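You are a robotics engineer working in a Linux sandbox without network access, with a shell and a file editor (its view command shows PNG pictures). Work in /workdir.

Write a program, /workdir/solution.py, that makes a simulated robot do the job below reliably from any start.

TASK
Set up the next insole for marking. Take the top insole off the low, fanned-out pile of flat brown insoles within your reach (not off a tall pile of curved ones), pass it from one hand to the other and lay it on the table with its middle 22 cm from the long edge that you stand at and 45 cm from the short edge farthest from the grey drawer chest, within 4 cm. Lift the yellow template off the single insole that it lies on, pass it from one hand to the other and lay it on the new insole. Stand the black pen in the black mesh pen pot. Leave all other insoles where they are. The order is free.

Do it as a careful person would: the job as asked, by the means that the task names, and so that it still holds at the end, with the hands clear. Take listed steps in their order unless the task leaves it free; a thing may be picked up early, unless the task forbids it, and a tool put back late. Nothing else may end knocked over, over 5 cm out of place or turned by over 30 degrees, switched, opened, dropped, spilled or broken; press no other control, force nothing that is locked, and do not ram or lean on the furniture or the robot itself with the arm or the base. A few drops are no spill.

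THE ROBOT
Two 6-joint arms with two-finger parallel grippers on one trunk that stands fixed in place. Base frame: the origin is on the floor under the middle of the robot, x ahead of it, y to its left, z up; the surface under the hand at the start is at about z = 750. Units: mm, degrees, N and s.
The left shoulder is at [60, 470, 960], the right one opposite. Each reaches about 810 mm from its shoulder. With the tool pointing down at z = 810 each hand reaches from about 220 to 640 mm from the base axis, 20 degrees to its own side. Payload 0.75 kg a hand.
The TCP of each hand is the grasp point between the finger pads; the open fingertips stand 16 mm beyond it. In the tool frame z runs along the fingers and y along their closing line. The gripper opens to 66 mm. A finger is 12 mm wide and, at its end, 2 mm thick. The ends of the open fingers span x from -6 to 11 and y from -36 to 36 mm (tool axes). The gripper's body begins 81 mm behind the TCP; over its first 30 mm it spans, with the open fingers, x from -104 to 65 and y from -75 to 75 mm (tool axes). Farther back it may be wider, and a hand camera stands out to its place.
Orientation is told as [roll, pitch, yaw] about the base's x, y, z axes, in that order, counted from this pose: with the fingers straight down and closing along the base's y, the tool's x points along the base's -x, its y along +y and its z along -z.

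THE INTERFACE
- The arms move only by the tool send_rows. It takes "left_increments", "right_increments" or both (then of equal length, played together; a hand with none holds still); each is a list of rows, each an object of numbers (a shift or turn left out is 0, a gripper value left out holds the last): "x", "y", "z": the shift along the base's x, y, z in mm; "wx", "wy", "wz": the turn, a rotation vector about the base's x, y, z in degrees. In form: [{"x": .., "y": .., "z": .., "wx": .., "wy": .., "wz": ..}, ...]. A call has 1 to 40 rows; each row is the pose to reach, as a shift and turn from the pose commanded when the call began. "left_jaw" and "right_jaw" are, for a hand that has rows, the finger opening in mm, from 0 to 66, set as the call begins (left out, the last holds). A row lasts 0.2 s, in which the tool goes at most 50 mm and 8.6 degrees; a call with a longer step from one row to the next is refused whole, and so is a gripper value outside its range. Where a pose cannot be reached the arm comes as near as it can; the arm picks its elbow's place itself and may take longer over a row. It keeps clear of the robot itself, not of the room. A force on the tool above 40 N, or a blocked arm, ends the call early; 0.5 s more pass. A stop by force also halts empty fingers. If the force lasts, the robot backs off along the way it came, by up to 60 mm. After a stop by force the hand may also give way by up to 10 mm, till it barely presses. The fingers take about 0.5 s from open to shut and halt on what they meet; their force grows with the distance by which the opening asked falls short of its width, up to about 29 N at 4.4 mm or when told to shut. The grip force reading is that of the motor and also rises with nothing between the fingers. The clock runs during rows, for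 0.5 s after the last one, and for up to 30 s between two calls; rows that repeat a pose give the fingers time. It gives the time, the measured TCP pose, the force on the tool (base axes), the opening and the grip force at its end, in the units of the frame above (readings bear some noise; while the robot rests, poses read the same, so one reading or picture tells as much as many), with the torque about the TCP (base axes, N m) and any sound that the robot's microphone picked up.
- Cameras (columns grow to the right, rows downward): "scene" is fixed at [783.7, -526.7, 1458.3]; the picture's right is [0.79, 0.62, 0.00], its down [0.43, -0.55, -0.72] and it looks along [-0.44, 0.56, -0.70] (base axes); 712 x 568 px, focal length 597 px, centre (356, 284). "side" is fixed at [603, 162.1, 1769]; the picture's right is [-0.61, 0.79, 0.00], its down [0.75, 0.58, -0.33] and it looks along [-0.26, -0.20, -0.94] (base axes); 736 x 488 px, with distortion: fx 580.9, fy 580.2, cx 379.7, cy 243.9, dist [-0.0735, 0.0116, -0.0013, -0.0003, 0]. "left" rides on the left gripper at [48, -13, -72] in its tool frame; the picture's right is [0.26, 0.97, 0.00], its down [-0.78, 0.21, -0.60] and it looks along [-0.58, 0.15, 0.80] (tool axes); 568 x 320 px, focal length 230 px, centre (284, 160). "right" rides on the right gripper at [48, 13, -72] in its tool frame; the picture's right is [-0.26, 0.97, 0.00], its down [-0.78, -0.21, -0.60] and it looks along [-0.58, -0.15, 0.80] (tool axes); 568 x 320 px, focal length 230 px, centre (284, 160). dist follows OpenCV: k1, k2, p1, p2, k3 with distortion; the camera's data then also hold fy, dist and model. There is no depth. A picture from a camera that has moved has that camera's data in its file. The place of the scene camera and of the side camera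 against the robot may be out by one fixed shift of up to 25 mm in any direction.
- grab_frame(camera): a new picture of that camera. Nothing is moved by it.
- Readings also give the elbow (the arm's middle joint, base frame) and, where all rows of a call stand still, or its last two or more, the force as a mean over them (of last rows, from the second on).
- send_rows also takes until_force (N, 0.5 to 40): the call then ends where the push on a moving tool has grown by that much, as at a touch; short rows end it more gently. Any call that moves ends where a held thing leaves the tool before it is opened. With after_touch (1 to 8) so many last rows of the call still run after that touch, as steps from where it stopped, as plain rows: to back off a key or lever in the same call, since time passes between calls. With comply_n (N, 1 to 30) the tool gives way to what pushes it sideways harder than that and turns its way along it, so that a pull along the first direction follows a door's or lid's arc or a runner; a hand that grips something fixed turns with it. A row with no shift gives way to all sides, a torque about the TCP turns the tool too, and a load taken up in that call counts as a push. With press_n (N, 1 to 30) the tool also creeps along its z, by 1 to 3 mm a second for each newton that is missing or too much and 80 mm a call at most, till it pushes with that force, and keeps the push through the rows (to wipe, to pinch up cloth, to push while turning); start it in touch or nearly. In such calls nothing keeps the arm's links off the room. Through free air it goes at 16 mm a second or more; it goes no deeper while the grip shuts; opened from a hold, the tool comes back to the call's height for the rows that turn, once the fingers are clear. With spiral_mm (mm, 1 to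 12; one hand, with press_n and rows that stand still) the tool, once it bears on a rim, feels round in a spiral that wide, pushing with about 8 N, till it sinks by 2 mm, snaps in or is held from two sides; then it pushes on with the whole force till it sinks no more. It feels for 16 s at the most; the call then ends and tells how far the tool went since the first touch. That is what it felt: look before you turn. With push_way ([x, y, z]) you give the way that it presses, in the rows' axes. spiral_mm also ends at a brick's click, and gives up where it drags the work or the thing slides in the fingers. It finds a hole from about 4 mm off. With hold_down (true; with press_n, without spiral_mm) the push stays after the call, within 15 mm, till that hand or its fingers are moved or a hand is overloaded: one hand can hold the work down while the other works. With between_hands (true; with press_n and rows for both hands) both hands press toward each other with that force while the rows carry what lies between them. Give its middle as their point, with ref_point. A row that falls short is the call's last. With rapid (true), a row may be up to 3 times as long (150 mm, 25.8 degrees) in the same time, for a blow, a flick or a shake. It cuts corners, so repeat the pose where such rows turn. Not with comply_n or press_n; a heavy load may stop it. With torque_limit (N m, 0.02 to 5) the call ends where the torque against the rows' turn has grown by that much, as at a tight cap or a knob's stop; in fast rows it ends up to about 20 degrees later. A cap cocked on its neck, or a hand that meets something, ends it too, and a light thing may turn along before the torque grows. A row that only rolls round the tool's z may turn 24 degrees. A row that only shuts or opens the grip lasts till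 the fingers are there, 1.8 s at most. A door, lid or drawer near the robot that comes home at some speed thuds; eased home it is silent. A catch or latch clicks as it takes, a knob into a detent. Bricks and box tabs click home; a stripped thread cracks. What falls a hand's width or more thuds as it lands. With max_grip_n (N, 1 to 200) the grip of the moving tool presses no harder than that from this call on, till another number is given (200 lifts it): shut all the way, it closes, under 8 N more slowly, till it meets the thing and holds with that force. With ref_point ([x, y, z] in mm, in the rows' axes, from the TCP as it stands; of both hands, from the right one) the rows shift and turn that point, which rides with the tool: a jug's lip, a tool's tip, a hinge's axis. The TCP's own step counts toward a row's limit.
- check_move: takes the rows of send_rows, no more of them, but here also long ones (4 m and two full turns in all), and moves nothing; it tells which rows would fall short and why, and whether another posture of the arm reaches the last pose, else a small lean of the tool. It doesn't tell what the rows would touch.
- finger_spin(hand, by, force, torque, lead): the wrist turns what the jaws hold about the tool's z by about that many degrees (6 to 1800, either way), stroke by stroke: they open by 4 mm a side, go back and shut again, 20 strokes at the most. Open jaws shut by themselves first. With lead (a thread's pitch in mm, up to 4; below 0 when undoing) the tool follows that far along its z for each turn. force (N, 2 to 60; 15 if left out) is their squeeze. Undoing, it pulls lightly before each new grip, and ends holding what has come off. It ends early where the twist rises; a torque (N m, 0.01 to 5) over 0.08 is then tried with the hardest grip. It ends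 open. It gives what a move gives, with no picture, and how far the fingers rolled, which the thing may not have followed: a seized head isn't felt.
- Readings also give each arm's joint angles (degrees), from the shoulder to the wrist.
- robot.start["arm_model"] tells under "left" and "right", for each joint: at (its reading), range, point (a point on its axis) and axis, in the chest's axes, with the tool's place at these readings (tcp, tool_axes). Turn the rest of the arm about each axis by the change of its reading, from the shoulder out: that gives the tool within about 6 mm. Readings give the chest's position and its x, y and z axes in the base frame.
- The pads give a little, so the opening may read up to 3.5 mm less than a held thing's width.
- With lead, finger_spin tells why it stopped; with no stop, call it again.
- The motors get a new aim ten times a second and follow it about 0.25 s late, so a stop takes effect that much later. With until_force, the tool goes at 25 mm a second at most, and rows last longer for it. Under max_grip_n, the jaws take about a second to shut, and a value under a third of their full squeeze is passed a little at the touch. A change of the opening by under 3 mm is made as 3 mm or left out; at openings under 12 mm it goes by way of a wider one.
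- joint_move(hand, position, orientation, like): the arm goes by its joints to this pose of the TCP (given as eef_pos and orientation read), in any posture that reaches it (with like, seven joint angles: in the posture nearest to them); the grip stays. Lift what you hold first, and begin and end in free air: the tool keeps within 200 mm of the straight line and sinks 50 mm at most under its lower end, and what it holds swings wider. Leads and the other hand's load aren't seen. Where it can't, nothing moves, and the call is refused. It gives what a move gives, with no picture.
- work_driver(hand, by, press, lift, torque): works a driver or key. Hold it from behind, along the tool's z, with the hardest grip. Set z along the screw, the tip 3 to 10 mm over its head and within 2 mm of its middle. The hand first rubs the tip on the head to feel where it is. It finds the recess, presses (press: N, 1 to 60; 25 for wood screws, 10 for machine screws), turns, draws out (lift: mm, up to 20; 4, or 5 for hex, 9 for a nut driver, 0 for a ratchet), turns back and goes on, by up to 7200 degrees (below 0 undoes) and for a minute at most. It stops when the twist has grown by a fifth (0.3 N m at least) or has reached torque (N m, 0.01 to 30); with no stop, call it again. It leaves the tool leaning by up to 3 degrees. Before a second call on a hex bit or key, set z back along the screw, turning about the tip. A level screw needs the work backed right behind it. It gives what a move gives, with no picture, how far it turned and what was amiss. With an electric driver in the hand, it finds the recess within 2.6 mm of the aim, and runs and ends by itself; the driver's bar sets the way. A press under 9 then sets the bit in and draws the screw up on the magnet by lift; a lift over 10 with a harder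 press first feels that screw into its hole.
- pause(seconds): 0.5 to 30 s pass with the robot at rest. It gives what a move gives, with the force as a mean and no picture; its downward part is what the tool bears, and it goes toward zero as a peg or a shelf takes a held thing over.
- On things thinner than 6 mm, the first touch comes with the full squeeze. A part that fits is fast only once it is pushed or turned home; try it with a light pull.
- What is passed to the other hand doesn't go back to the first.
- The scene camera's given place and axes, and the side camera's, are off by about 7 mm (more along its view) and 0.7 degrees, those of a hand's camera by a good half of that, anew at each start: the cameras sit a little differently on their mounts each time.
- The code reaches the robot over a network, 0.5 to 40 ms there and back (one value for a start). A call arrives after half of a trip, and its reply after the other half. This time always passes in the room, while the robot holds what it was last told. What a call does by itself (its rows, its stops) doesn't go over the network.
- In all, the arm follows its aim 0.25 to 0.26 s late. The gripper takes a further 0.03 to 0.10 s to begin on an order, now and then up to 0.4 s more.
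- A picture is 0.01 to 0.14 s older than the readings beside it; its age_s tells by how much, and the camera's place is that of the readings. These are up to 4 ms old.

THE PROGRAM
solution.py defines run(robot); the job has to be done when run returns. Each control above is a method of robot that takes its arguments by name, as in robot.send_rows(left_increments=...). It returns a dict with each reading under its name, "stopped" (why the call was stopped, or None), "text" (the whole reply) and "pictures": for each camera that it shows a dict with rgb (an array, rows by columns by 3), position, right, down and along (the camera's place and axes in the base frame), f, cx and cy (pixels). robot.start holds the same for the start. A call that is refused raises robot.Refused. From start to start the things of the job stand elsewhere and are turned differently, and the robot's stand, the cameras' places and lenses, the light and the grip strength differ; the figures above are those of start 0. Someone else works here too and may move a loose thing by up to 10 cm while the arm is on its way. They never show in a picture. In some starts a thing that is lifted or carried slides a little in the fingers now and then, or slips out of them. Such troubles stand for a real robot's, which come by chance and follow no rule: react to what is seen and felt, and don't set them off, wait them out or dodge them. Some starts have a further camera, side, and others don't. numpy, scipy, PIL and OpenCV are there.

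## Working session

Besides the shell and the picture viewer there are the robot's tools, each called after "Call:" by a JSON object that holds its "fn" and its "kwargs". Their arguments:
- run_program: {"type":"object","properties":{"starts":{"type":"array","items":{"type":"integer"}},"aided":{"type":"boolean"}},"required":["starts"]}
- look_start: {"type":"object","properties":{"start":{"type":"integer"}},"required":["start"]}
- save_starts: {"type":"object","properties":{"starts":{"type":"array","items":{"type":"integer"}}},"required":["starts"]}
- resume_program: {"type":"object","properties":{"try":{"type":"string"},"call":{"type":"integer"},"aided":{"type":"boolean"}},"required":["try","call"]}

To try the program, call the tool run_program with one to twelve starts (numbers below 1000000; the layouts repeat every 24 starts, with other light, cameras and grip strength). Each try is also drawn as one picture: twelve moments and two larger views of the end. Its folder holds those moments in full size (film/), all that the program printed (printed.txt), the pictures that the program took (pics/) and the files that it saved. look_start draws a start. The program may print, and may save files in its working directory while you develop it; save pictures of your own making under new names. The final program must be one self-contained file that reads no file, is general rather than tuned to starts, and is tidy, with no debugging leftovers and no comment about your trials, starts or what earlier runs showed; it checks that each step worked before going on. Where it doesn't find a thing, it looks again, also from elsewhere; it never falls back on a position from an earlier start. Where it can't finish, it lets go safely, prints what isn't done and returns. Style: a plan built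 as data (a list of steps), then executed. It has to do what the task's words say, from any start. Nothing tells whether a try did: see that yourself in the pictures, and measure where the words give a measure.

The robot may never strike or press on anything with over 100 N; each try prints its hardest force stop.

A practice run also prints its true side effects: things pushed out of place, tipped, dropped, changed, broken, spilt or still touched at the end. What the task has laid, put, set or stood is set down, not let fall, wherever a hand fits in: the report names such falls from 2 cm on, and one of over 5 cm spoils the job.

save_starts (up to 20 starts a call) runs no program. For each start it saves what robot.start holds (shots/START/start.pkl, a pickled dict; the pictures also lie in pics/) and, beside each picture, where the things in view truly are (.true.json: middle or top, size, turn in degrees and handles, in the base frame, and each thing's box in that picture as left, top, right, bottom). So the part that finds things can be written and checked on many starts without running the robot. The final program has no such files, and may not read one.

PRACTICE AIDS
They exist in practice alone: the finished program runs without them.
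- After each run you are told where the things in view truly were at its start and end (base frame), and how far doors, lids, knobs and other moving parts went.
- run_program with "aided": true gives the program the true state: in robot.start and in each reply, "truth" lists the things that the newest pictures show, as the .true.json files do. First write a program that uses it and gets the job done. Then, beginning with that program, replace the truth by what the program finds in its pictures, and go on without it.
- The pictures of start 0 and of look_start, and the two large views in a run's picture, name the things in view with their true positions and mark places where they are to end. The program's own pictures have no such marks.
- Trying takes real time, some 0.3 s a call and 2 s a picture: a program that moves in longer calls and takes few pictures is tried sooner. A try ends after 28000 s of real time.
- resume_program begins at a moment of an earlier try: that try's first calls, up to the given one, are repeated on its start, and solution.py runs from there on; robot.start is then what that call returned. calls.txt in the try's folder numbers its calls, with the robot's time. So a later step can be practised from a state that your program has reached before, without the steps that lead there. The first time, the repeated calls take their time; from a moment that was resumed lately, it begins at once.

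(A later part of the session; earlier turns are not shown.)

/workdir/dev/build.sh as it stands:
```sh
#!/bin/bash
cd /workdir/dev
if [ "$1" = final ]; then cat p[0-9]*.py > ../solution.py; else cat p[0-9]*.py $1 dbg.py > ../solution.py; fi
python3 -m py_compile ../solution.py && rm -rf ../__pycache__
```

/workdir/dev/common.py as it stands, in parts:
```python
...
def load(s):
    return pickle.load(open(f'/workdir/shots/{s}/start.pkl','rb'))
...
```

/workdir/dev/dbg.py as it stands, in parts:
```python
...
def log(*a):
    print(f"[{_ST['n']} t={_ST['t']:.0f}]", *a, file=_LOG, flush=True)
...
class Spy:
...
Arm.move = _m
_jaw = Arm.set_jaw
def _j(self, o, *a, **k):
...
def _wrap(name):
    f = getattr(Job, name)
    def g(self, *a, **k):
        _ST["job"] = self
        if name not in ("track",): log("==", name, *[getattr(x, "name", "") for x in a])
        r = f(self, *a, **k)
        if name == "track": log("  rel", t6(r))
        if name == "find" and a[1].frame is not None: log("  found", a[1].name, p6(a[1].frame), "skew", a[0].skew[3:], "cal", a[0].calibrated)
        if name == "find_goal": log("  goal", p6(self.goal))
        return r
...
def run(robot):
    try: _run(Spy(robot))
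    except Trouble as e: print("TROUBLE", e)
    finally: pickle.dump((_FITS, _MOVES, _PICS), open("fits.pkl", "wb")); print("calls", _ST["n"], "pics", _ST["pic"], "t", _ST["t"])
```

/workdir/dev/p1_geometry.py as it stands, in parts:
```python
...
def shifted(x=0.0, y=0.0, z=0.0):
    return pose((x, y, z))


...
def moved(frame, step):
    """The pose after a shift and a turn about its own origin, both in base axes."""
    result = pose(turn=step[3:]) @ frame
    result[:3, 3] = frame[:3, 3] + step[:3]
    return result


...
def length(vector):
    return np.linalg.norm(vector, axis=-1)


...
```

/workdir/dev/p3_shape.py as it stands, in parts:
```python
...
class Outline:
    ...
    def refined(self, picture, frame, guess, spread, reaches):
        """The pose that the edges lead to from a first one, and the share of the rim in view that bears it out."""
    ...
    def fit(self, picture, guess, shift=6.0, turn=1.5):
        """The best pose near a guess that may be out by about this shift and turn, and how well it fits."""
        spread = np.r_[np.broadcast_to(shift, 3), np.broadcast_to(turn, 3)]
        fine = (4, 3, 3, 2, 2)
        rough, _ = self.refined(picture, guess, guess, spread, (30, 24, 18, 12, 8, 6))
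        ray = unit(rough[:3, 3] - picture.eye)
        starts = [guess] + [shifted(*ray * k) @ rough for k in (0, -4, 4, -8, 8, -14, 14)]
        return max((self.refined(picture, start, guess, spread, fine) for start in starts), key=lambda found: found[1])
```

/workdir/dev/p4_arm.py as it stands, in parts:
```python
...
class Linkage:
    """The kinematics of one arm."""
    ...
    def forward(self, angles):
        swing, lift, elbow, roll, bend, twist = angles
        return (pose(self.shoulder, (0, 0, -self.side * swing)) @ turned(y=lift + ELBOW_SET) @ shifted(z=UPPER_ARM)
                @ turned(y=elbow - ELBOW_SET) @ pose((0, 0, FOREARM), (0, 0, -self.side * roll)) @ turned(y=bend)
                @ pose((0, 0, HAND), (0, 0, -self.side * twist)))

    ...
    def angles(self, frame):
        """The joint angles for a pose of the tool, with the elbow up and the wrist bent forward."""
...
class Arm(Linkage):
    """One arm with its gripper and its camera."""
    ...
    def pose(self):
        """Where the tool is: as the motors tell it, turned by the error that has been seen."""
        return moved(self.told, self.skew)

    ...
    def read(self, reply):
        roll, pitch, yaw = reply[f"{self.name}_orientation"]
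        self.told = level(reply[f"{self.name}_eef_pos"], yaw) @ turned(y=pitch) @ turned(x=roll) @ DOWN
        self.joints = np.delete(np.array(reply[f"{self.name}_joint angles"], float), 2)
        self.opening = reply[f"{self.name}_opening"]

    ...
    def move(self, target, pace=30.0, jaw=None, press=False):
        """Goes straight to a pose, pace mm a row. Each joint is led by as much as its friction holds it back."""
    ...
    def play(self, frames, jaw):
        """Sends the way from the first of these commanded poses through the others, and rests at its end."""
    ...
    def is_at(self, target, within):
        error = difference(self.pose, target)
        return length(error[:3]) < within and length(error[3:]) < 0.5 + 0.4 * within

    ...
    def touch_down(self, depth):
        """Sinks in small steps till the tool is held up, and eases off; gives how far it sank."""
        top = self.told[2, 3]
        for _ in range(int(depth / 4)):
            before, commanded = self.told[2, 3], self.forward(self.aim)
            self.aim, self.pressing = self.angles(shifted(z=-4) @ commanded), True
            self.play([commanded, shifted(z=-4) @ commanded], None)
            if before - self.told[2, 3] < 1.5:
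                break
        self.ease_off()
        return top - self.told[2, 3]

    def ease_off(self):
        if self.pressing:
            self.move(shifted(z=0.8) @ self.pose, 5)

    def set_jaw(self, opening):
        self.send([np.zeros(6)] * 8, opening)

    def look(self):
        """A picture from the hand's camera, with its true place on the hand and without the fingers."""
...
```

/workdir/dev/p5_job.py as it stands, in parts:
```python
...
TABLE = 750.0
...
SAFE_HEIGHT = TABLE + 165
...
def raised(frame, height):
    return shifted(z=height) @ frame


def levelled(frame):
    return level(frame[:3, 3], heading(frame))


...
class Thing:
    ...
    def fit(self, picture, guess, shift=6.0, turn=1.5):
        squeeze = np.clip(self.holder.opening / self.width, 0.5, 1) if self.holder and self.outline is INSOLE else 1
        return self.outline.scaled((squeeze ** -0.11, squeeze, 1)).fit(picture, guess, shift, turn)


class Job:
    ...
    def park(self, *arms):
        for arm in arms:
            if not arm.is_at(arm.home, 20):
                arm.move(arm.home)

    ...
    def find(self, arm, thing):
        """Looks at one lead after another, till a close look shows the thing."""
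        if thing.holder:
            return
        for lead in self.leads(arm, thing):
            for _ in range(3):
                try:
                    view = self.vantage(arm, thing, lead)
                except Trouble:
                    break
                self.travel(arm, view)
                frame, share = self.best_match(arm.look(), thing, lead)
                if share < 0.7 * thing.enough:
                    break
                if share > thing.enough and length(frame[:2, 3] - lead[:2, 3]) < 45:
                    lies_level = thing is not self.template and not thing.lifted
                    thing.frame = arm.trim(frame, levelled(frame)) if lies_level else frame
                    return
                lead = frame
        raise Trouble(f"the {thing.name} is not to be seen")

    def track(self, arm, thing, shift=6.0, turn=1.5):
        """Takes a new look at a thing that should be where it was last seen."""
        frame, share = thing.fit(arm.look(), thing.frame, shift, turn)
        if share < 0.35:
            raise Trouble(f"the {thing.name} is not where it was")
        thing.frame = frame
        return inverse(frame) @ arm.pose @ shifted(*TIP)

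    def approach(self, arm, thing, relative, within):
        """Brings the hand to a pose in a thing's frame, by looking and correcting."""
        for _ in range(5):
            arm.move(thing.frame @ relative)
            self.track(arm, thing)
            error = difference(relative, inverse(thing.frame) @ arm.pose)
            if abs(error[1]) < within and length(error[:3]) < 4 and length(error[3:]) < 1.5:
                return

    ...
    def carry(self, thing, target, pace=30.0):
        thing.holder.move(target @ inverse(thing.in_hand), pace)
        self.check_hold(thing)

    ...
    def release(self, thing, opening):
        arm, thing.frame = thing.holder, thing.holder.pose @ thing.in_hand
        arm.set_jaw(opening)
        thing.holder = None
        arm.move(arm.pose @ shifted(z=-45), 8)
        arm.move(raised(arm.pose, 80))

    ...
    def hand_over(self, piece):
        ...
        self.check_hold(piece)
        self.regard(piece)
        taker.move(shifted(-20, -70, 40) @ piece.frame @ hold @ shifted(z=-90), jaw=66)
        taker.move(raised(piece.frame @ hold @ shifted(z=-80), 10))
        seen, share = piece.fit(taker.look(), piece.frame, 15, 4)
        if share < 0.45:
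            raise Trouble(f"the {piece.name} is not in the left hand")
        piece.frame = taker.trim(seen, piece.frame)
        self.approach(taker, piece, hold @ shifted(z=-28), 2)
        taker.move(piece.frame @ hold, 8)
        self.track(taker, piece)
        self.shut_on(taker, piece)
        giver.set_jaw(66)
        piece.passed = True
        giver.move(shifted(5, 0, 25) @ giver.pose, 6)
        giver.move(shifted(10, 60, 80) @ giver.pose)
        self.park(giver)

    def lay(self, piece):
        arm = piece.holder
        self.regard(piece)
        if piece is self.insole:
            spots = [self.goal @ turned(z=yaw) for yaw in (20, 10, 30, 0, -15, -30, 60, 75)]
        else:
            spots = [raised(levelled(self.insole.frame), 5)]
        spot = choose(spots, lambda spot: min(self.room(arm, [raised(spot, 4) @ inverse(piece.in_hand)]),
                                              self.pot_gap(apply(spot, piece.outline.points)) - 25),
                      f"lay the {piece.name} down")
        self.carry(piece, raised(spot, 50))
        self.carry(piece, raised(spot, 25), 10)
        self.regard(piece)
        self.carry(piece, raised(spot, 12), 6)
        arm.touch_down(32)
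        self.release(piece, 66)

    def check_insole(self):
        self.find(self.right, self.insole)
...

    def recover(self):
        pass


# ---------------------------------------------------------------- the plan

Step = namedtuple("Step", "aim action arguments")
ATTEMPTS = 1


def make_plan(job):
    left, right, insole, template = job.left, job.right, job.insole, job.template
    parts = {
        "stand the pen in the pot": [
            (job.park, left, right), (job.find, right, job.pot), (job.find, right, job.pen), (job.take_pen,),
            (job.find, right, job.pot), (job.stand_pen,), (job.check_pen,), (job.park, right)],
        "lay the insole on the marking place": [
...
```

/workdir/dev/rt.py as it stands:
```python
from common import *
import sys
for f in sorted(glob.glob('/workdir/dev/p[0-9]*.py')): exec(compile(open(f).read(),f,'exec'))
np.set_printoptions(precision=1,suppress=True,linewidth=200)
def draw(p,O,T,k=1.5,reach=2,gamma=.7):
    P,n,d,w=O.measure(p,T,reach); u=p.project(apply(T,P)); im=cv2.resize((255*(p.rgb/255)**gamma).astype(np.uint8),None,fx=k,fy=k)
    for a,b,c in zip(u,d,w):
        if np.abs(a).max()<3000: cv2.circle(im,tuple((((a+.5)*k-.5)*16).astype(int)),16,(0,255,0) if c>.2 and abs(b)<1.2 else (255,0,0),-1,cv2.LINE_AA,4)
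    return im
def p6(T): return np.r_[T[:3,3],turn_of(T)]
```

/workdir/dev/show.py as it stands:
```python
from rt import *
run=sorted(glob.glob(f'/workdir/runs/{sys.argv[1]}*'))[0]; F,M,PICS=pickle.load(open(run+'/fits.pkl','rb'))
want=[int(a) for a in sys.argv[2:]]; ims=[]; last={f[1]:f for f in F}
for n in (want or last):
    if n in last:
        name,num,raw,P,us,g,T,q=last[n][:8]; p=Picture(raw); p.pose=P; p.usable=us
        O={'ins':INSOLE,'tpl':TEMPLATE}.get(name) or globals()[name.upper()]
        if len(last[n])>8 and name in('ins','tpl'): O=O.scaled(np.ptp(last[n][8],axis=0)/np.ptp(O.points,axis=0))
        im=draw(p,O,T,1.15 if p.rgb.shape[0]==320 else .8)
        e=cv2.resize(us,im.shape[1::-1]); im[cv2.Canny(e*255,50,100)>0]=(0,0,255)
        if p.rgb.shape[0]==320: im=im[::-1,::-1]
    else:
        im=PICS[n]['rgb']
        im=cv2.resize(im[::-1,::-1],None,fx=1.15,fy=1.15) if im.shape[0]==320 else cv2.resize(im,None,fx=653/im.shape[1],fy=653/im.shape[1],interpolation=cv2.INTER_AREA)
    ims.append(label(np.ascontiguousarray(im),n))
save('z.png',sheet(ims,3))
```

```bash
cd /workdir/dev && python3 - <<'EOF'
p='/workdir/dev/p3_shape.py'; s=open(p).read()
s=s.replace('''        return max((self.refined(picture, start, guess, spread, fine) for start in starts), key=lambda found: found[1])
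''','''        return max((self.refined(picture, start, guess, spread, fine) for start in starts),
                   key=lambda found: found[1] - 0.04 * length((found[0][:3, 3] - guess[:3, 3]) / spread[:3]))
''')
open(p,'w').write(s)
p='/workdir/dev/p4_arm.py'; s=open(p).read()
s=s.replace('''        top = self.told[2, 3]
        for _ in range(int(depth / 4)):
            before, commanded = self.told[2, 3], self.forward(self.aim)
            self.aim, self.pressing = self.angles(shifted(z=-4) @ commanded), True
            self.play([commanded, shifted(z=-4) @ commanded], None)
            if before - self.told[2, 3] < 1.5:
                break
        self.ease_off()
        return top - self.told[2, 3]
''','''        heights = [self.told[2, 3]]
        while heights[0] - heights[-1] < depth and (len(heights) < 3 or heights[-3] - heights[-1] > 3):
            commanded = self.forward(self.aim)
            self.aim, self.pressing = self.angles(shifted(z=-4) @ commanded), True
            self.play([commanded, shifted(z=-4) @ commanded], None)
            heights.append(self.told[2, 3])
        self.ease_off()
        return heights[0] - heights[-1]
''')
open(p,'w').write(s)
p='/workdir/dev/p5_job.py'; s=open(p).read()
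s=s.replace('''    def recover(self):
        pass
''','''    def recover(self):
        """Takes each empty hand out of the way."""
        things = (self.pen, self.insole, self.template)
        for thing in things:
            if thing.holder and thing.holder.opening < 0.3 * thing.width:
                thing.frame = levelled(thing.holder.pose @ thing.in_hand)
                thing.frame[2, 3], thing.holder = TABLE, None
        for arm in (self.right, self.left):
            arm.ease_off()
            if all(thing.holder is not arm for thing in things) and not arm.is_at(arm.home, 20):
                arm.set_jaw(66)
                if arm.pose[2, 3] < SAFE_HEIGHT:
                    arm.move(arm.pose @ shifted(z=-45), 8)
                    arm.move(raised(arm.pose, max(0, SAFE_HEIGHT - arm.pose[2, 3])))
                self.park(arm)
''')
s=s.replace("ATTEMPTS = 1","ATTEMPTS = 3")
s=s.replace('''        taker.move(piece.frame @ hold, 8)
        self.track(taker, piece)
''','''        self.approach(taker, piece, hold, 4, 8)
''')
s=s.replace("def approach(self, arm, thing, relative, within):","def approach(self, arm, thing, relative, within, pace=30.0):").replace("arm.move(thing.frame @ relative)","arm.move(thing.frame @ relative, pace)")
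s=s.replace("hold @ shifted(z=-28), 2)","hold @ shifted(z=-28), 4)")
s=s.replace('''        self.carry(piece, raised(spot, 50))
''','''        self.carry(piece, raised(spot, 50))
        if piece is self.template:
            seen, share = self.insole.fit(arm.look(), self.insole.frame, 12, 3)
            if share > 0.55:
                spot = raised(levelled(seen), 5)
''')
s=s.replace('''                    lies_level = thing is not self.template and not thing.lifted
''','''                    lies_level = thing is not self.template and (not thing.lifted or thing.placed)
''')
s=s.replace('''        self.release(piece, 66)
''','''        self.release(piece, 66)
        piece.placed = True
''')
open(p,'w').write(s)
p='/workdir/dev/dbg.py'; s=open(p).read()
s=s.replace('''_jaw = Arm.set_jaw''','''_send = Arm.send; _SENDS = []
def _s(self, steps, *a, **k):
    q0 = self.angles(self.told); r = _send(self, steps, *a, **k)
    _SENDS.append((self.name, np.array(steps), q0, self.angles(self.told), r["stopped"], _ST["n"], np.array(r[self.name + "_force"])))
    if r["stopped"]: log("TEXT", r["text"][:300].replace("\\n", " | "))
    return r
Arm.send = _s
_jaw = Arm.set_jaw''')
s=s.replace('''pickle.dump((_FITS, _MOVES, _PICS), open("fits.pkl", "wb"));''','''pickle.dump((_FITS, _MOVES, _PICS), open("fits.pkl", "wb")); pickle.dump(_SENDS, open("sends.pkl", "wb"));''')
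s=s.replace('''    def g(self, *a, **k):
        _ST["job"] = self''','''    def g(self, *a, **k):
        _ST["job"] = self''')
open(p,'w').write(s)
EOF
./build.sh ""; df -h /workdir | tail -1; du -sh /workdir/runs/016_start3
```

```text
/dev/vda        252G  2.3G   79G   3% /
61M	/workdir/runs/016_start3
```

Call:
{"fn": "run_program", "kwargs": {"starts": [4,5,8,9,10,11], "aided": true}}

```text
start 4: the program ran to its end; ended at 301 s after 199 calls; force stops 0; side effects: none; picture: runs/017_start4/film.png
truly, at the start (base frame, mm): right insole middle [510.0, 311.0, 796.0], turned 0.0 degrees; table marking spot top [600.0, 30.0, 750.0], turned -90.0 degrees; left marking template middle [415.0, 175.0, 759.0], turned -5.0 degrees; pen middle [424.0, -42.0, 755.0], turned -63.0 degrees; pen pot middle [622.0, -220.0, 799.0], turned 66.0 degrees
truly, at the end (base frame, mm): right insole middle [571.0, -15.0, 756.0], turned 21.0 degrees; table marking spot top [600.0, 30.0, 750.0], turned -90.0 degrees; left marking template middle [415.0, 175.0, 759.0], turned -5.0 degrees; pen middle [625.0, -213.0, 816.0], turned 49.0 degrees; pen pot middle [622.0, -220.0, 799.0], turned 66.0 degrees; left insole middle [510.0, 317.0, 790.0], turned 0.0 degrees; left insole middle [510.0, 321.0, 784.0], turned 0.0 degrees; left insole middle [510.0, 327.0, 779.0], turned 0.0 degrees; left insole middle [510.0, 334.0, 773.0], turned 0.0 degrees; left insole middle [510.0, 341.0, 767.0], turned 0.0 degrees; left insole middle [510.0, 347.0, 761.0], turned 0.0 degrees; left insole middle [510.0, 354.0, 756.0], turned 0.0 degrees; left insole middle [451.0, 197.0, 755.0], turned -3.0 degrees
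Trying to lay the template on the insole: the template is not to be seen
Trying to lay the template on the insole: the template is not to be seen
Trying to lay the template on the insole: the template is not to be seen
Not done: lay the template on the insole
calls 199 pics 80 t 301.4

start 5: the program ran to its end; ended at 193 s after 123 calls; force stops 1, the hardest at 40 N; side effects: blank was pushed out of place; picture: runs/017_start5/film.png
truly, at the start (base frame, mm): right insole middle [460.0, 211.0, 796.0], turned 0.0 degrees; table marking spot top [550.0, -70.0, 750.0], turned -90.0 degrees; left marking template middle [365.0, 75.0, 759.0], turned -5.0 degrees; pen middle [374.0, -142.0, 755.0], turned -63.0 degrees; pen pot middle [523.0, -317.0, 799.0], turned 134.0 degrees; left insole middle [401.0, 97.0, 755.0], turned -3.0 degrees; left insole middle [460.0, 214.0, 790.0], turned 0.0 degrees; left insole middle [460.0, 219.0, 784.0], turned 0.0 degrees; left insole middle [460.0, 226.0, 778.0], turned 0.0 degrees; left insole middle [460.0, 233.0, 773.0], turned 0.0 degrees; left insole middle [460.0, 240.0, 767.0], turned 0.0 degrees; left insole middle [460.0, 247.0, 761.0], turned 0.0 degrees; left insole middle [460.0, 254.0, 756.0], turned 0.0 degrees
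truly, at the end (base frame, mm): right insole middle [534.0, -76.0, 762.0], turned 22.0 degrees; table marking spot top [550.0, -70.0, 750.0], turned -90.0 degrees; left marking template middle [365.0, 75.0, 759.0], turned -5.0 degrees; pen middle [528.0, -323.0, 815.0], turned -46.0 degrees; pen pot middle [523.0, -317.0, 799.0], turned 134.0 degrees; left insole middle [460.0, 219.0, 784.0], turned 0.0 degrees; left insole middle [460.0, 226.0, 779.0], turned 0.0 degrees; left insole middle [460.0, 233.0, 773.0], turned 0.0 degrees; left insole middle [460.0, 240.0, 767.0], turned 0.0 degrees; left insole middle [460.0, 247.0, 761.0], turned 0.0 degrees; left insole middle [460.0, 254.0, 756.0], turned 0.0 degrees; left insole middle [401.0, 97.0, 755.0], turned -3.0 degrees
Trying to lay the insole on the marking place: the insole is not in the left hand
Trying to lay the insole on the marking place: the left arm was stopped: stopped in row 5 (left hand): the force on the tool passed its limit at 40 N (the readings are from after the stop); the commanded pose is now the measured one
Trying to lay the insole on the marking place: the insole lies 30 mm from its place
Not done: lay the insole on the marking place
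calls 123 pics 38 t 192.8

start 8: the program ran to its end; ended at 286 s after 197 calls; force stops 0; side effects: none; picture: runs/017_start8/film.png
truly, at the start (base frame, mm): right insole middle [410.0, 211.0, 796.0], turned 0.0 degrees; table marking spot top [500.0, -70.0, 750.0], turned -90.0 degrees; left marking template middle [315.0, 75.0, 759.0], turned -5.0 degrees; pen middle [324.0, -142.0, 755.0], turned -63.0 degrees; pen pot middle [590.0, -311.0, 799.0], turned 10.0 degrees; left insole middle [351.0, 97.0, 755.0], turned -3.0 degrees; left insole middle [410.0, 214.0, 790.0], turned 0.0 degrees; left insole middle [410.0, 219.0, 784.0], turned 0.0 degrees; left insole middle [410.0, 226.0, 778.0], turned 0.0 degrees; left insole middle [410.0, 233.0, 773.0], turned 0.0 degrees; left insole middle [410.0, 240.0, 767.0], turned 0.0 degrees; left insole middle [410.0, 247.0, 761.0], turned 0.0 degrees; left insole middle [410.0, 254.0, 756.0], turned 0.0 degrees; wedge insole middle [687.0, -38.0, 812.0], turned -102.0 degrees; wedge insole middle [700.0, -41.0, 835.0], turned -103.0 degrees; wedge insole middle [694.0, -36.0, 820.0], turned -101.0 degrees
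truly, at the end (base frame, mm): right insole middle [476.0, -130.0, 756.0], turned 22.0 degrees; table marking spot top [500.0, -70.0, 750.0], turned -90.0 degrees; left marking template middle [486.0, -122.0, 761.0], turned 22.0 degrees; pen middle [607.0, -330.0, 826.0], turned -57.0 degrees; pen pot middle [590.0, -311.0, 799.0], turned 10.0 degrees; left insole middle [410.0, 216.0, 790.0], turned 0.0 degrees; left insole middle [410.0, 220.0, 784.0], turned 0.0 degrees; left insole middle [410.0, 226.0, 779.0], turned 0.0 degrees; left insole middle [410.0, 233.0, 773.0], turned 0.0 degrees; left insole middle [410.0, 240.0, 767.0], turned 0.0 degrees; left insole middle [410.0, 247.0, 761.0], turned 0.0 degrees; left insole middle [410.0, 254.0, 756.0], turned 0.0 degrees; left insole middle [351.0, 90.0, 755.0], turned -1.0 degrees
Trying to lay the template on the insole: a finger stands on the template
Trying to lay the template on the insole: a finger stands on the template
calls 197 pics 67 t 285.8

start 9: the program ran to its end; ended at 236 s after 167 calls; force stops 0; side effects: template is still touched; insole held is still touched; picture: runs/017_start9/film.png
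truly, at the start (base frame, mm): right insole middle [410.0, 161.0, 796.0], turned 0.0 degrees; table marking spot top [500.0, -120.0, 750.0], turned -90.0 degrees; left marking template middle [315.0, 25.0, 759.0], turned -5.0 degrees; pen middle [324.0, -192.0, 755.0], turned -63.0 degrees; pen pot middle [574.0, -342.0, 799.0], turned -176.0 degrees; left insole middle [351.0, 47.0, 755.0], turned -3.0 degrees; left insole middle [410.0, 164.0, 790.0], turned 0.0 degrees; left insole middle [410.0, 169.0, 784.0], turned 0.0 degrees; left insole middle [410.0, 176.0, 778.0], turned 0.0 degrees; left insole middle [410.0, 183.0, 773.0], turned 0.0 degrees; left insole middle [410.0, 190.0, 767.0], turned 0.0 degrees; left insole middle [410.0, 197.0, 761.0], turned 0.0 degrees; left insole middle [410.0, 204.0, 756.0], turned 0.0 degrees
truly, at the end (base frame, mm): right insole middle [487.0, -162.0, 753.0], turned 23.0 degrees; table marking spot top [500.0, -120.0, 750.0], turned -90.0 degrees; left marking template middle [486.0, -163.0, 770.0], turned 24.0 degrees; pen middle [591.0, -367.0, 829.0], turned -47.0 degrees; pen pot middle [574.0, -342.0, 799.0], turned -176.0 degrees; left insole middle [349.0, 45.0, 755.0], turned -3.0 degrees; paper slip middle [675.0, -210.0, 751.0], its own corners [[638.0, -185.0, 750.0], [638.0, -235.0, 750.0], [712.0, -235.0, 750.0], [712.0, -185.0, 750.0]], 100% lying open; wedge insole middle [669.0, -70.0, 759.0], turned -97.0 degrees; wedge insole middle [676.0, -82.0, 790.0], turned -100.0 degrees; wedge insole middle [672.0, -71.0, 774.0], turned -98.0 degrees; wedge insole middle [675.0, -74.0, 767.0], turned -95.0 degrees; wedge insole middle [680.0, -79.0, 782.0], turned -96.0 degrees; wedge insole middle [683.0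, -81.0, 797.0], turned -101.0 degrees; wedge insole middle [687.0, -88.0, 812.0], turned -102.0 degrees; wedge insole middle [690.0, -84.0, 805.0], turned -98.0 degrees; wedge insole middle [694.0, -86.0, 820.0], turned -101.0 degrees
Trying to lay the template on the insole: the right hand cannot reach that far
TROUBLE the right hand cannot reach that far
calls 167 pics 59 t 236.4

start 10: the program ran to its end; ended at 181 s after 103 calls; force stops 0; side effects: blank was pushed out of place; picture: runs/017_start10/film.png
truly, at the start (base frame, mm): right insole middle [460.0, 211.0, 796.0], turned 0.0 degrees; table marking spot top [550.0, -70.0, 750.0], turned -90.0 degrees; left marking template middle [365.0, 75.0, 759.0], turned -5.0 degrees; pen middle [374.0, -142.0, 755.0], turned -63.0 degrees; pen pot middle [454.0, -283.0, 799.0], turned -150.0 degrees; left insole middle [401.0, 97.0, 755.0], turned -3.0 degrees; left insole middle [460.0, 214.0, 790.0], turned 0.0 degrees; left insole middle [460.0, 219.0, 784.0], turned 0.0 degrees; left insole middle [460.0, 226.0, 778.0], turned 0.0 degrees; left insole middle [460.0, 233.0, 773.0], turned 0.0 degrees; left insole middle [460.0, 240.0, 767.0], turned 0.0 degrees; left insole middle [460.0, 247.0, 761.0], turned 0.0 degrees; left insole middle [460.0, 254.0, 756.0], turned 0.0 degrees
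truly, at the end (base frame, mm): right insole middle [453.0, 174.0, 779.0], turned -6.0 degrees; table marking spot top [550.0, -70.0, 750.0], turned -90.0 degrees; left marking template middle [365.0, 74.0, 759.0], turned -5.0 degrees; pen middle [456.0, -275.0, 817.0], turned -113.0 degrees; pen pot middle [454.0, -283.0, 799.0], turned -150.0 degrees; left insole middle [459.0, 237.0, 775.0], turned -1.0 degrees; left insole middle [459.0, 228.0, 777.0], turned -1.0 degrees; left insole middle [460.0, 255.0, 756.0], turned 0.0 degrees; left insole middle [459.0, 219.0, 778.0], turned -1.0 degrees; left insole middle [458.0, 208.0, 779.0], turned -2.0 degrees; left insole middle [459.0, 192.0, 776.0], turned -1.0 degrees; left insole middle [458.0, 179.0, 775.0], turned 0.0 degrees; left insole middle [400.0, 96.0, 755.0], turned -4.0 degrees
Trying to lay the insole on the marking place: the left hand shut beside the insole
Trying to lay the insole on the marking place: the insole is not where it was
Trying to lay the insole on the marking place: the left hand cannot reach that far
Not done: lay the insole on the marking place
calls 103 pics 38 t 181.3

start 11: the program ran to its end; ended at 251 s after 166 calls; force stops 0; side effects: none; picture: runs/017_start11/film.png
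truly, at the start (base frame, mm): right insole middle [510.0, 161.0, 796.0], turned 0.0 degrees; table marking spot top [600.0, -120.0, 750.0], turned -90.0 degrees; left marking template middle [415.0, 25.0, 759.0], turned -5.0 degrees; pen middle [424.0, -192.0, 755.0], turned -63.0 degrees; pen pot middle [556.0, -324.0, 799.0], turned -87.0 degrees; left insole middle [451.0, 47.0, 755.0], turned -3.0 degrees; left insole middle [510.0, 164.0, 790.0], turned 0.0 degrees; left insole middle [510.0, 169.0, 784.0], turned 0.0 degrees; left insole middle [510.0, 176.0, 778.0], turned 0.0 degrees; left insole middle [510.0, 183.0, 773.0], turned 0.0 degrees; left insole middle [510.0, 190.0, 767.0], turned 0.0 degrees; left insole middle [510.0, 197.0, 761.0], turned 0.0 degrees; left insole middle [510.0, 204.0, 756.0], turned 0.0 degrees
truly, at the end (base frame, mm): right insole middle [566.0, -171.0, 756.0], turned 22.0 degrees; table marking spot top [600.0, -120.0, 750.0], turned -90.0 degrees; left marking template middle [566.0, -171.0, 760.0], turned 23.0 degrees; pen middle [575.0, -347.0, 829.0], turned -29.0 degrees; pen pot middle [556.0, -324.0, 799.0], turned -87.0 degrees; left insole middle [510.0, 168.0, 790.0], turned -2.0 degrees; left insole middle [510.0, 197.0, 761.0], turned 0.0 degrees; left insole middle [510.0, 204.0, 756.0], turned 0.0 degrees; left insole middle [510.0, 190.0, 767.0], turned 0.0 degrees; left insole middle [510.0, 183.0, 773.0], turned 0.0 degrees; left insole middle [511.0, 176.0, 779.0], turned 0.0 degrees; left insole middle [511.0, 169.0, 784.0], turned 0.0 degrees
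calls 166 pics 56 t 251.4
```

```bash
cd /workdir/runs && cat > /workdir/dev/lg.sh <<'EOF'
#!/bin/bash
# lg.sh RUN from to
awk -v a="$2" -v b="$3" '{n=substr($1,2)+0; if(n>=a && n<=b) print}' /workdir/runs/$1/log.txt | sed -E 's/ +/ /g; s/\[ /[/g; s/ \]/]/g; s/ t=[0-9]+\]/]/' | cut -c1-${4:-170}
EOF
chmod +x /workdir/dev/lg.sh; for s in 5 10; do grep -n "== take insole\|== hand_over\|TROUBLE" 017_start$s/log.txt | head -3; done; awk '/== take insole/{f=1} /== hand_over|TROUBLE/{if(f)exit} f' 017_start5/log.txt | sed -E 's/ +/ /g; s/tem\(.*//' | cut -c1-150;  awk '/== take insole/{f=1} /== hand_over|TROUBLE/{if(f)exit} f' 017_start10/log.txt | sed -E 's/ +/ /g; s/tem\(.*//' | cut -c1-150
```

```text
89:[57 t=91] == take insole
115:[73 t=110] == hand_over insole
126:[81 t=122] TROUBLE the insole is not in the left hand
93:[58 t=105] == take insole
113:[69 t=120] TROUBLE the left hand shut beside the insole
177:[91 t=155] == take insole
[57 t=91] == take insole
[58 t=95] l move 109 -> [414.5 201.4 865.1 9.8 5.3 3.8] err [-1.8 1. -4. 0.4 0.2 0.1] F [-13.2, 8.6, 0.1] op 66.0
[59 t=95] fit ins pic 59 [458.1 211.8 793.1 -0.6 -0.7 3.9] d [ 0.1 -0.9 -5.2 -0.6 -0.7 0.5] q=0.94
[59 t=95] rel [-51.1 -4.4 53.2 11.1 5.9 -0.1]
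[60 t=97] l move 32 -> [414.2 200.4 829.5 9.2 4.7 4.4] err [-3.4 3.2 -4.8 0.4 0.5 -0.1] F [2.7, -2.9, 4.2] op 66.0
[61 t=97] fit ins pic 61 [457.6 213.3 792.6 -1.1 -1. 4.1] d [-0.4 1.5 -0.5 -0.5 -0.3 0.2] q=0.94
[61 t=97] rel [-52.8 -4.2 17.7 10.9 5.8 0.1]
[62 t=98] l move 5 -> [413.6 202.1 828.9 8.7 4.4 4.6] err [-3.3 2.6 -6.2 0.6 0.5 0.1] F [13.6, -11.8, -4.6] op 66.0
[63 t=98] fit ins pic 63 [457.6 213.3 792.7 -1.1 -1. 4.1] d [ 0. 0. 0.1 0. -0. 0. ] q=0.96
[63 t=98] rel [-53.3 -2.8 15.3 10.5 5.5 0.5]
[64 t=100] l move 8 -> [413.6 202.1 828.9 8.7 4.3 4.6] err [-0.7 0.9 -1.3 0.3 0.2 0.2] F [-0.7, 0.2, -7.6] op 66.0
[65 t=100] fit ins pic 65 [457.5 213.1 792.7 -1.3 -1. 4.2] d [-0.1 -0.2 -0. -0.2 0.1 0. ] q=0.93
[65 t=100] rel [-50.7 -4.9 19.9 10.5 5.1 0.7]
[66 t=102] l move 12 -> [413.8 201.7 815.5 8.5 4.4 4.6] err [-2.2 2. 1.2 0.1 -0.1 0.1] F [1.4, -2.5, 5.0] op 66.0
[67 t=102] fit ins pic 67 [457.2 213.4 792.4 -0.9 -1.2 4.2] d [-0.4 0.4 -0.3 0.3 -0.2 -0. ] q=0.91
[67 t=102] rel [-51.8 -4.5 9.6 9.7 5.2 0.5]
[68 t=103] l move 4 -> [412.9 206.9 814.9 8.9 4.1 4.6] err [-3.6 2.9 -4.7 0.3 0.4 -0.3] F [-1.8, 0.6, 3.9] op 66.0
[69 t=103] truth ins(460,212,796 y-1 t0) 
[69 t=103] fit ins pic 69 [457.7 214.6 792.7 -0.8 -1.3 3.6] d [ 0.6 1.2 0.3 0.1 -0.1 -0.6] q=0.93
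[69 t=103] rel [-54.3 0.4 3.2 10.2 5.5 0.7]
[70 t=106] l move 4 -> [413.5 209.8 808.8 2. 3.8 3.7] err [-4.5 3.6 -4.7 0.6 0.5 0.3] F [12.1, -10.0, -3.6] op 66.0
[71 t=106] truth ins(461,213,796 y-2 t0) 
[71 t=106] fit ins pic 71 [458.1 216.6 792.8 -0.8 -1.1 2.5] d [ 0.3 2. 0.1 -0. 0.2 -1. ] q=0.92
[71 t=106] rel [-54.6 -0.2 -3.4 3.5 5.4 1.4]
[72 t=108] l jaw 0 -> 51.4 16.5 moved [-0.5 -0.3 0.8 -0.2 0. -0.1]
[73 t=110] l move 25 -> [408.8 213.3 829.8 2.4 4.4 3.9] err [-2.7 2.7 -4.7 0.6 0.6 -0.2] F [-1.6, 0.0, -9.7] op 48.4
[58 t=105] == take insole
[59 t=109] l move 105 -> [427. 208.2 863.8 9.9 5.1 1.9] err [-0.6 3.3 -2.6 0.2 0. 0.4] F [-16.4, 12.1, 0.6] op 65.9
[60 t=109] fit ins pic 60 [470.6 217.5 794.7 -0.8 -0.4 1.6] d [-0.2 -0.6 -2.2 -0.8 -0.4 0.2] q=0.79
[60 t=109] rel [-50. -2.6 51.4 11. 5.4 0.6]
[61 t=110] l move 30 -> [426.5 208. 831.3 9.1 4.7 2. ] err [-1.5 -0. -0.1 0.4 0.2 0.1] F [4.6, -2.6, 5.7] op 65.9
[62 t=110] fit ins pic 62 [469.5 217.2 794.4 -0.8 -0.6 1.5] d [-1.2 -0.3 -0.4 0. -0.2 -0.1] q=0.91
[62 t=110] rel [-50.4 -5.7 21.9 10.4 5.4 0.7]
[63 t=112] l move 14 -> [425.3 207.6 817.3 9.2 4.5 2. ] err [-0.3 -2.2 1. -0.3 -0.3 -0.4] F [3.8, -5.1, 6.8] op 65.9
[64 t=112] truth ins(460,209,795 y0 t3) 
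[64 t=112] fit ins pic 64 [459.4 211.4 791.8 1.7 -1.1 1.6] d [-10.1 -5.7 -2.5 2.5 -0.5 0.1] q=0.89
[64 t=112] rel [-39.8 -1.9 11.4 7.2 5.2 -0.1]
[65 t=114] l move 11 -> [414.9 205.8 814.2 11.6 4. 2.2] err [ 0.1 0.7 -0.1 0.1 -0.2 -0.1] F [-0.1, -0.1, 3.7] op 65.9
[66 t=114] truth ins(456,205,794 y-3 t12) 
[66 t=114] fit ins pic 66 [445.3 209.5 795.2 3.3 -2.2 0. ] d [-14.1 -1.9 3.4 1.6 -1. -1.6] q=0.58
[66 t=114] rel [-35.8 0.5 4.7 8.5 6. 1.8]
[67 t=116] l move 15 -> [400.5 206.3 810.4 6.3 2.8 0.3] err [-0.9 1.9 -3.5 0.7 0.3 0.3] F [14.4, -12.4, -4.1] op 65.9
[68 t=116] truth ins(451,198,792 y-8 t21) 
[68 t=116] fit ins pic 68 [445.3 209.7 794.9 3.9 -2.1 -0.7] d [ 0.1 0.1 -0.4 0.6 0.1 -0.7] q=0.39
[68 t=116] rel [-51.4 -0.3 -2. 3.1 5.2 1.2]
[69 t=120] l jaw 0 -> 20.0 22.8 moved [ 0.6 -2.4 6.9 -1.1 -0.3 -0.8]
```

```bash
cd /workdir/runs && grep -h "found" 017_start10/log.txt | sed -E 's/ +/ /g' | cut -c1-150 | head -8; cd ../dev; sed -i "s/name in('ins','tpl'): O/name in('ins',): O/" show.py; python3 show.py 017_start10 58 60 62 64 66 68
```

```text
[6 t=9] found pen pot [ 450.6 -283.8 750.5 0. -0. 0. ] skew [2.8 1.5 0. ] cal True
[11 t=20] found pen [ 371.8 -144.6 743.4 -0. -0. 119. ] skew [1.4 0.9 0. ] cal True
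[31 t=52] found pen pot [ 453.4 -279. 750.5 0. -0. 0. ] skew [3.8 0.8 0.1] cal True
[46 t=85] found pen pot [ 457.8 -284.9 751.4 -0. -0. 0. ] skew [ 2. -0.1 0.1] cal True
[51 t=96] found insole [471.1 219.5 795.5 -0. -0. 1.5] skew [-1.4 -1.3 0. ] cal False
[56 t=103] found table's corner [313. 361.9 736.8 -0. 0. 0.9] skew [-0.7 0.6 0. ] cal False
[58 t=105] found insole [470.8 218. 797. -0. 0. 1.4] skew [-1.6 -1.4 0. ] cal False
[89 t=152] found insole [436.8 151.8 764.2 -0. -0. -2.4] skew [-12.3 5.3 -0.3] cal True
```

View /workdir/view/z.png

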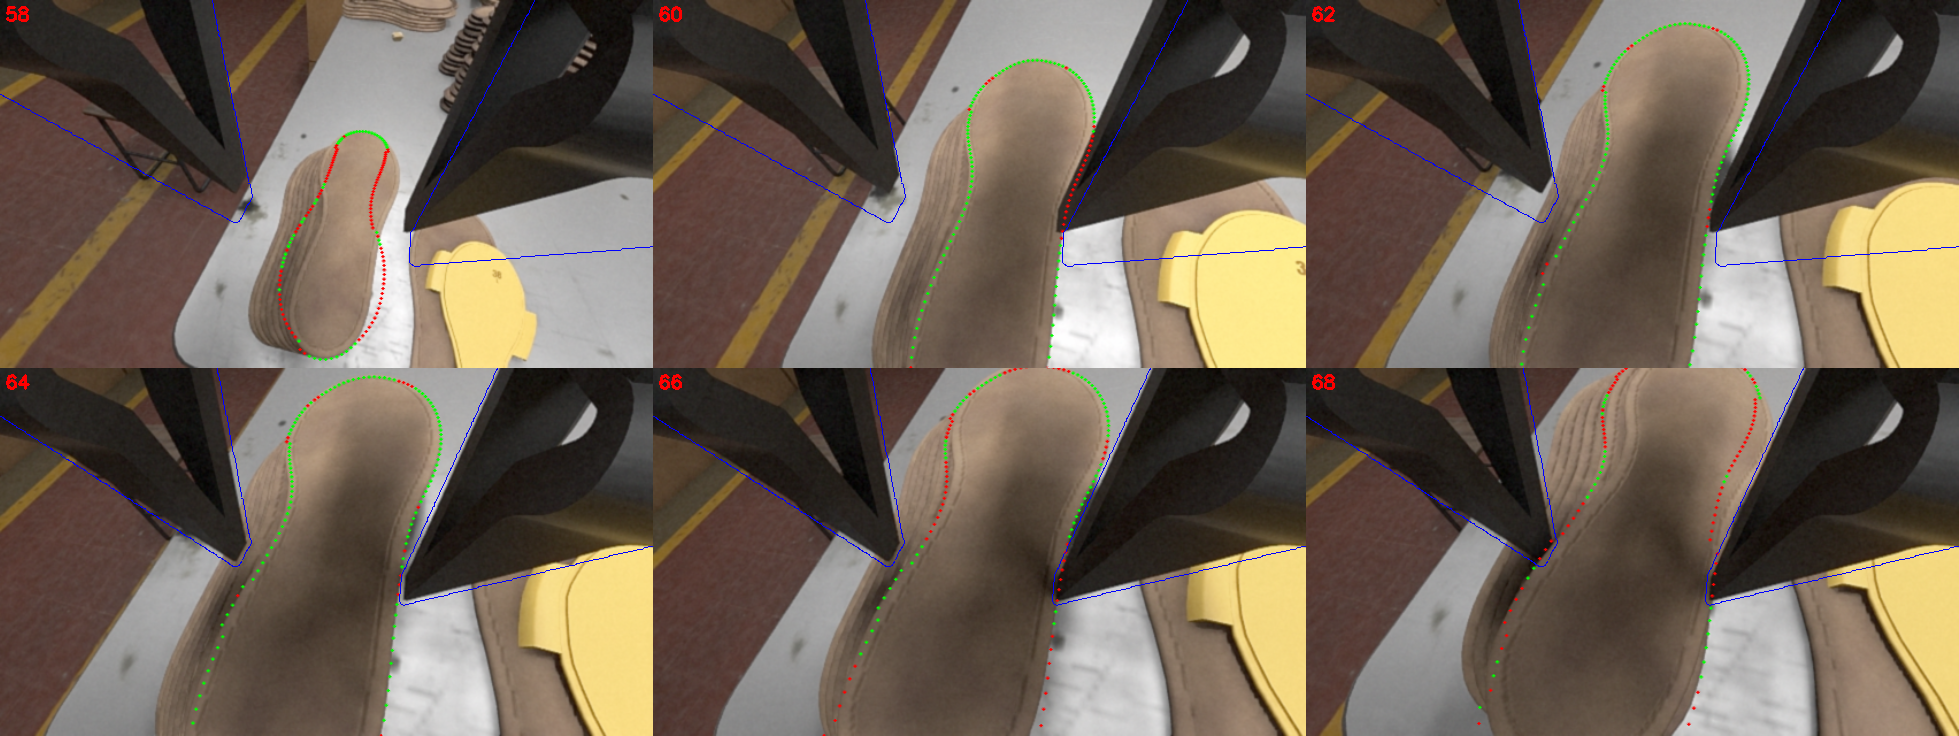

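```bash
cd /workdir/dev && cat > m2.py <<'EOF'
from rt import *
np.set_printoptions(precision=2,suppress=True,linewidth=200)
def series(run,name):
    S=[s for s in pickle.load(open(run+'/sends.pkl','rb')) if s[0]==name]; A=Linkage(name)
    cmd=A.forward(S[0][2]); out=[]
    for n,steps,q0,q1,stopped,num,F in S:
        c0=A.angles(cmd); path=[A.angles(moved(cmd,s)) for s in steps]; cmd=moved(cmd,steps[-1])
        if stopped: cmd=A.forward(q1)
        out.append((num,q0,q1,c0,A.angles(cmd),np.array(path),stopped))
    return out
if __name__=='__main__':
    for num,q0,q1,c0,c1,path,st in series('/workdir/runs/'+sys.argv[1],sys.argv[2]):
        if int(sys.argv[3])<=num<=int(sys.argv[4]): print(num,len(path),q1[:3].round(),'dc',(c1-c0)[:3],'dq',(q1-q0)[:3],'lead',c1-q1,st or '')
EOF
python3 m2.py 017_start5 left 0 80; python3 m2.py 017_start11 right 0 45
```

```text
1 14 [ 14. -16. 118.] dc [-45.84 -34.62  53.72] dq [-46.77 -34.55  53.  ] lead [ 0.93 -0.08  0.71 -1.04 -1.33  1.15] 
49 10 [39. 13. 94.] dc [ 24.57  30.44 -26.01] dq [ 25.15  29.11 -24.27] lead [ 0.35  1.25 -1.02 -0.55  0.03  0.68] 
51 10 [ 14. -15. 117.] dc [-24.45 -29.08  24.95] dq [-24.71 -27.44  23.13] lead [ 0.64 -0.43  0.82 -0.86 -0.94  0.98] 
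54 9 [ 39.  -1. 115.] dc [24.81 15.94 -3.17] dq [25.11 13.85 -1.51] lead [ 0.34  1.65 -0.83 -0.36 -0.28  0.53] 
56 6 [40. 11. 94.] dc [  0.97  11.76 -21.41] dq [  0.92  12.28 -21.47] lead [ 0.43  1.11 -0.76 -0.54  0.01  0.8 ] 
58 7 [39. 33. 81.] dc [ -2.05  21.68 -13.19] dq [ -1.69  21.37 -12.2 ] lead [ 0.08  1.38 -1.67 -0.59  0.72  0.17] 
60 5 [38. 35. 85.] dc [-0.07  2.61  3.55] dq [-0.11  2.28  3.51] lead [ 0.11  1.6  -1.47 -0.33  0.68  0.7 ] 
62 4 [38. 35. 86.] dc [-0.19 -2.4   1.11] dq [-0.1  -0.31  0.99] lead [ 0.02 -0.56 -1.19 -0.25  0.57  0.55] 
64 4 [38. 35. 85.] dc [-0.   -0.39 -1.11] dq [-0.01 -0.21 -0.79] lead [ 0.04 -0.77 -1.51 -0.17  0.43  0.28] 
66 6 [38. 35. 86.] dc [-0.07  2.89  1.64] dq [-0.06  0.5   1.36] lead [ 0.03  1.6  -1.24 -0.11  0.43  0.11] 
68 4 [38. 35. 88.] dc [-0.27  0.04  1.22] dq [-0.26  0.08  1.38] lead [ 0.    1.54 -1.4  -0.54  0.75  0.41] 
70 9 [36. 33. 93.] dc [-2.47 -4.24  5.3 ] dq [-2.48 -2.33  5.2 ] lead [ 0.03 -0.38 -1.3  -0.17  0.57  0.03] 
72 8 [35. 33. 93.] dc [0. 0. 0.] dq [ 0.   -0.16  0.12] lead [ 0.09 -0.27 -1.36 -0.4   0.55  0.31] 
73 7 [35. 31. 92.] dc [ 0.   -2.7  -0.86] dq [-0.04 -2.27 -0.43] lead [ 0.13 -0.7  -1.79 -0.54  0.68  0.69] 
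74 4 [35. 30. 92.] dc [ 0.   -0.74 -0.33] dq [ 0.   -0.69 -0.31] lead [ 0.13 -0.75 -1.81 -0.49  0.62  0.77] 
75 10 [53. 50. 54.] dc [ 17.33  22.85 -39.37] dq [ 17.49  20.4  -38.1 ] lead [-0.04  1.7  -3.08  0.2   1.53 -0.04] 
76 4 [53. 51. 55.] dc [-0.4   0.48  1.73] dq [-0.15  0.77  0.78] lead [-0.28  1.41 -2.13  0.22  1.23 -0.27] 
77 4 [52. 51. 54.] dc [-0.18 -1.74 -1.25] dq [-0.29  0.01 -0.79] lead [-0.16 -0.34 -2.58  0.22  1.28 -0.29] 
2 9 [ 15. -16. 118.] dc [-18.24 -19.14  32.55] dq [-18.45 -18.66  32.17] lead [ 0.21 -0.49  0.38 -0.53 -0.8   0.04] 
5 11 [18. 30. 61.] dc [  3.32  47.53 -58.64] dq [  3.11  46.43 -57.28] lead [ 0.42  0.61 -0.98 -0.86  0.4   0.49] 
7 11 [ 17. -18. 120.] dc [ -0.89 -49.58  60.46] dq [ -1.   -48.46  59.14] lead [ 0.54 -0.63  0.59 -0.85 -0.27  0.72] 
10 24 [29. 22. 88.] dc [ 12.77  40.86 -32.48] dq [ 12.73  40.31 -32.33] lead [ 0.59 -0.08  0.44 -1.13 -1.76  0.53] 
12 5 [30. 23. 94.] dc [0.76 0.74 6.72] dq [0.99 0.44 6.47] lead [ 0.49  0.19  0.79 -0.74 -1.8   0.58] 
14 6 [30. 30. 98.] dc [-0.42  7.74  3.79] dq [-0.11  7.51  4.2 ] lead [ 0.29  0.38  0.48 -1.   -1.91  0.97] 
16 4 [30. 30. 97.] dc [ 0.55 -2.04 -1.28] dq [ 0.33  0.02 -0.95] lead [ 0.65 -1.7   0.24 -1.24 -1.95  1.11] 
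18 6 [30. 34. 98.] dc [0.06 5.22 1.84] dq [0.37 3.22 1.35] lead [ 0.47  0.34  0.66 -0.83 -2.17  0.86] 
20 5 [30. 35. 98.] dc [-0.3   1.23 -1.21] dq [ 0.02  1.35 -0.56] lead [ 0.22  0.21  0.06 -1.41 -2.13  1.28] 
21 3 [30. 35. 98.] dc [0.   0.51 0.01] dq [-0.07  0.43 -0.03] lead [ 0.29  0.29  0.1  -1.42 -2.16  1.35] 
22 3 [30. 35. 98.] dc [0.   0.52 0.  ] dq [-0.02  0.04 -0.03] lead [ 0.3   0.77  0.13 -1.38 -2.56  1.22] 
23 3 [30. 36. 98.] dc [ 0.    0.52 -0.01] dq [-0.01  0.05 -0.01] lead [ 0.32  1.25  0.14 -1.34 -2.94  1.18] 
24 4 [30. 35. 98.] dc [ 0.06 -2.82  0.04] dq [-0.01 -0.05 -0.03] lead [ 0.38 -1.53  0.2  -1.33 -1.82  1.05] 
25 8 [30. 35. 98.] dc [0. 0. 0.] dq [ 0.05 -0.08  0.  ] lead [ 0.33 -1.45  0.2  -1.33 -1.79  0.99] 
26 7 [30. 33. 98.] dc [ 0.   -3.13 -0.33] dq [-0.04 -2.56 -0.08] lead [ 0.38 -2.03 -0.05 -1.63 -1.44  1.68] 
27 8 [30. 21. 89.] dc [  0.   -12.19  -7.92] dq [ -0.   -11.82  -8.35] lead [ 0.38 -2.4   0.38 -1.29 -1.57  1.23] 
28 9 [15. 32. 56.] dc [-15.61  12.72 -32.38] dq [-15.5   11.   -33.05] lead [ 0.27 -0.68  1.06 -1.03 -2.07  0.13] 
30 20 [ 34.  17. 108.] dc [ 18.92 -14.33  51.65] dq [ 19.31 -15.46  51.72] lead [-0.05  0.36  1.18 -3.31  0.35  3.06] 
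31 5 [ 34.  18. 109.] dc [0.47 1.96 0.74] dq [0.33 1.59 0.92] lead [ 0.09  0.73  0.99 -2.93  0.85  3.16] 
33 14 [ 35.  33. 111.] dc [ 0.13 15.15  0.86] dq [ 0.24 14.67  2.15] lead [ 0.02  1.3  -0.41 -2.68  1.47  2.48] 
34 3 [ 35.  33. 111.] dc [ 0.    0.62 -0.08] dq [-0.03  0.62 -0.01] lead [ 0.05  1.29 -0.47 -2.5   1.54  2.36] 
35 3 [ 35.  34. 111.] dc [ 0.    0.62 -0.09] dq [ 0.04  0.61 -0.06] lead [ 0.01  1.3  -0.5  -2.51  1.53  2.36] 
36 3 [ 35.  35. 111.] dc [ 0.    0.63 -0.1 ] dq [-0.02  0.74 -0.27] lead [ 0.03  1.2  -0.33 -2.5   1.59  2.4 ] 
37 3 [ 35.  35. 110.] dc [ 0.    0.63 -0.11] dq [ 0.03  0.57 -0.06] lead [ 0.01  1.26 -0.39 -2.51  1.6   2.41] 
38 3 [ 35.  36. 110.] dc [ 0.    0.64 -0.12] dq [ 0.03  0.45 -0.09] lead [-0.02  1.45 -0.42 -2.49  1.49  2.6 ] 
39 3 [ 35.  36. 110.] dc [ 0.    0.64 -0.13] dq [ 0.01  0.41 -0.27] lead [-0.03  1.68 -0.27 -2.26  1.26  2.81] 
40 4 [ 35.  36. 110.] dc [-0.01 -2.62  0.17] dq [ 0.   -0.06 -0.02] lead [-0.03 -0.87 -0.08 -2.25  1.23  2.08] 
41 8 [ 35.  36. 110.] dc [0. 0. 0.] dq [ 0.03 -0.03 -0.04] lead [-0.06 -0.85 -0.04 -2.21  0.93  2.02] 
42 9 [ 40.  32. 116.] dc [ 5.93 -4.    6.47] dq [ 5.8  -3.7   5.78] lead [ 0.07 -1.15  0.65 -2.16  1.33  2.48] 
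43 6 [ 41.  20. 115.] dc [  0.   -12.26  -1.07] dq [  0.21 -12.13  -0.38] lead [-0.14 -1.28 -0.04 -2.08  0.49  2.04] 
44 17 [16. 20. 77.] dc [-25.14  -0.05 -36.72] dq [-24.99  -0.77 -38.  ] lead [-0.3  -0.57  1.24  0.19 -2.44  0.  ] 
```

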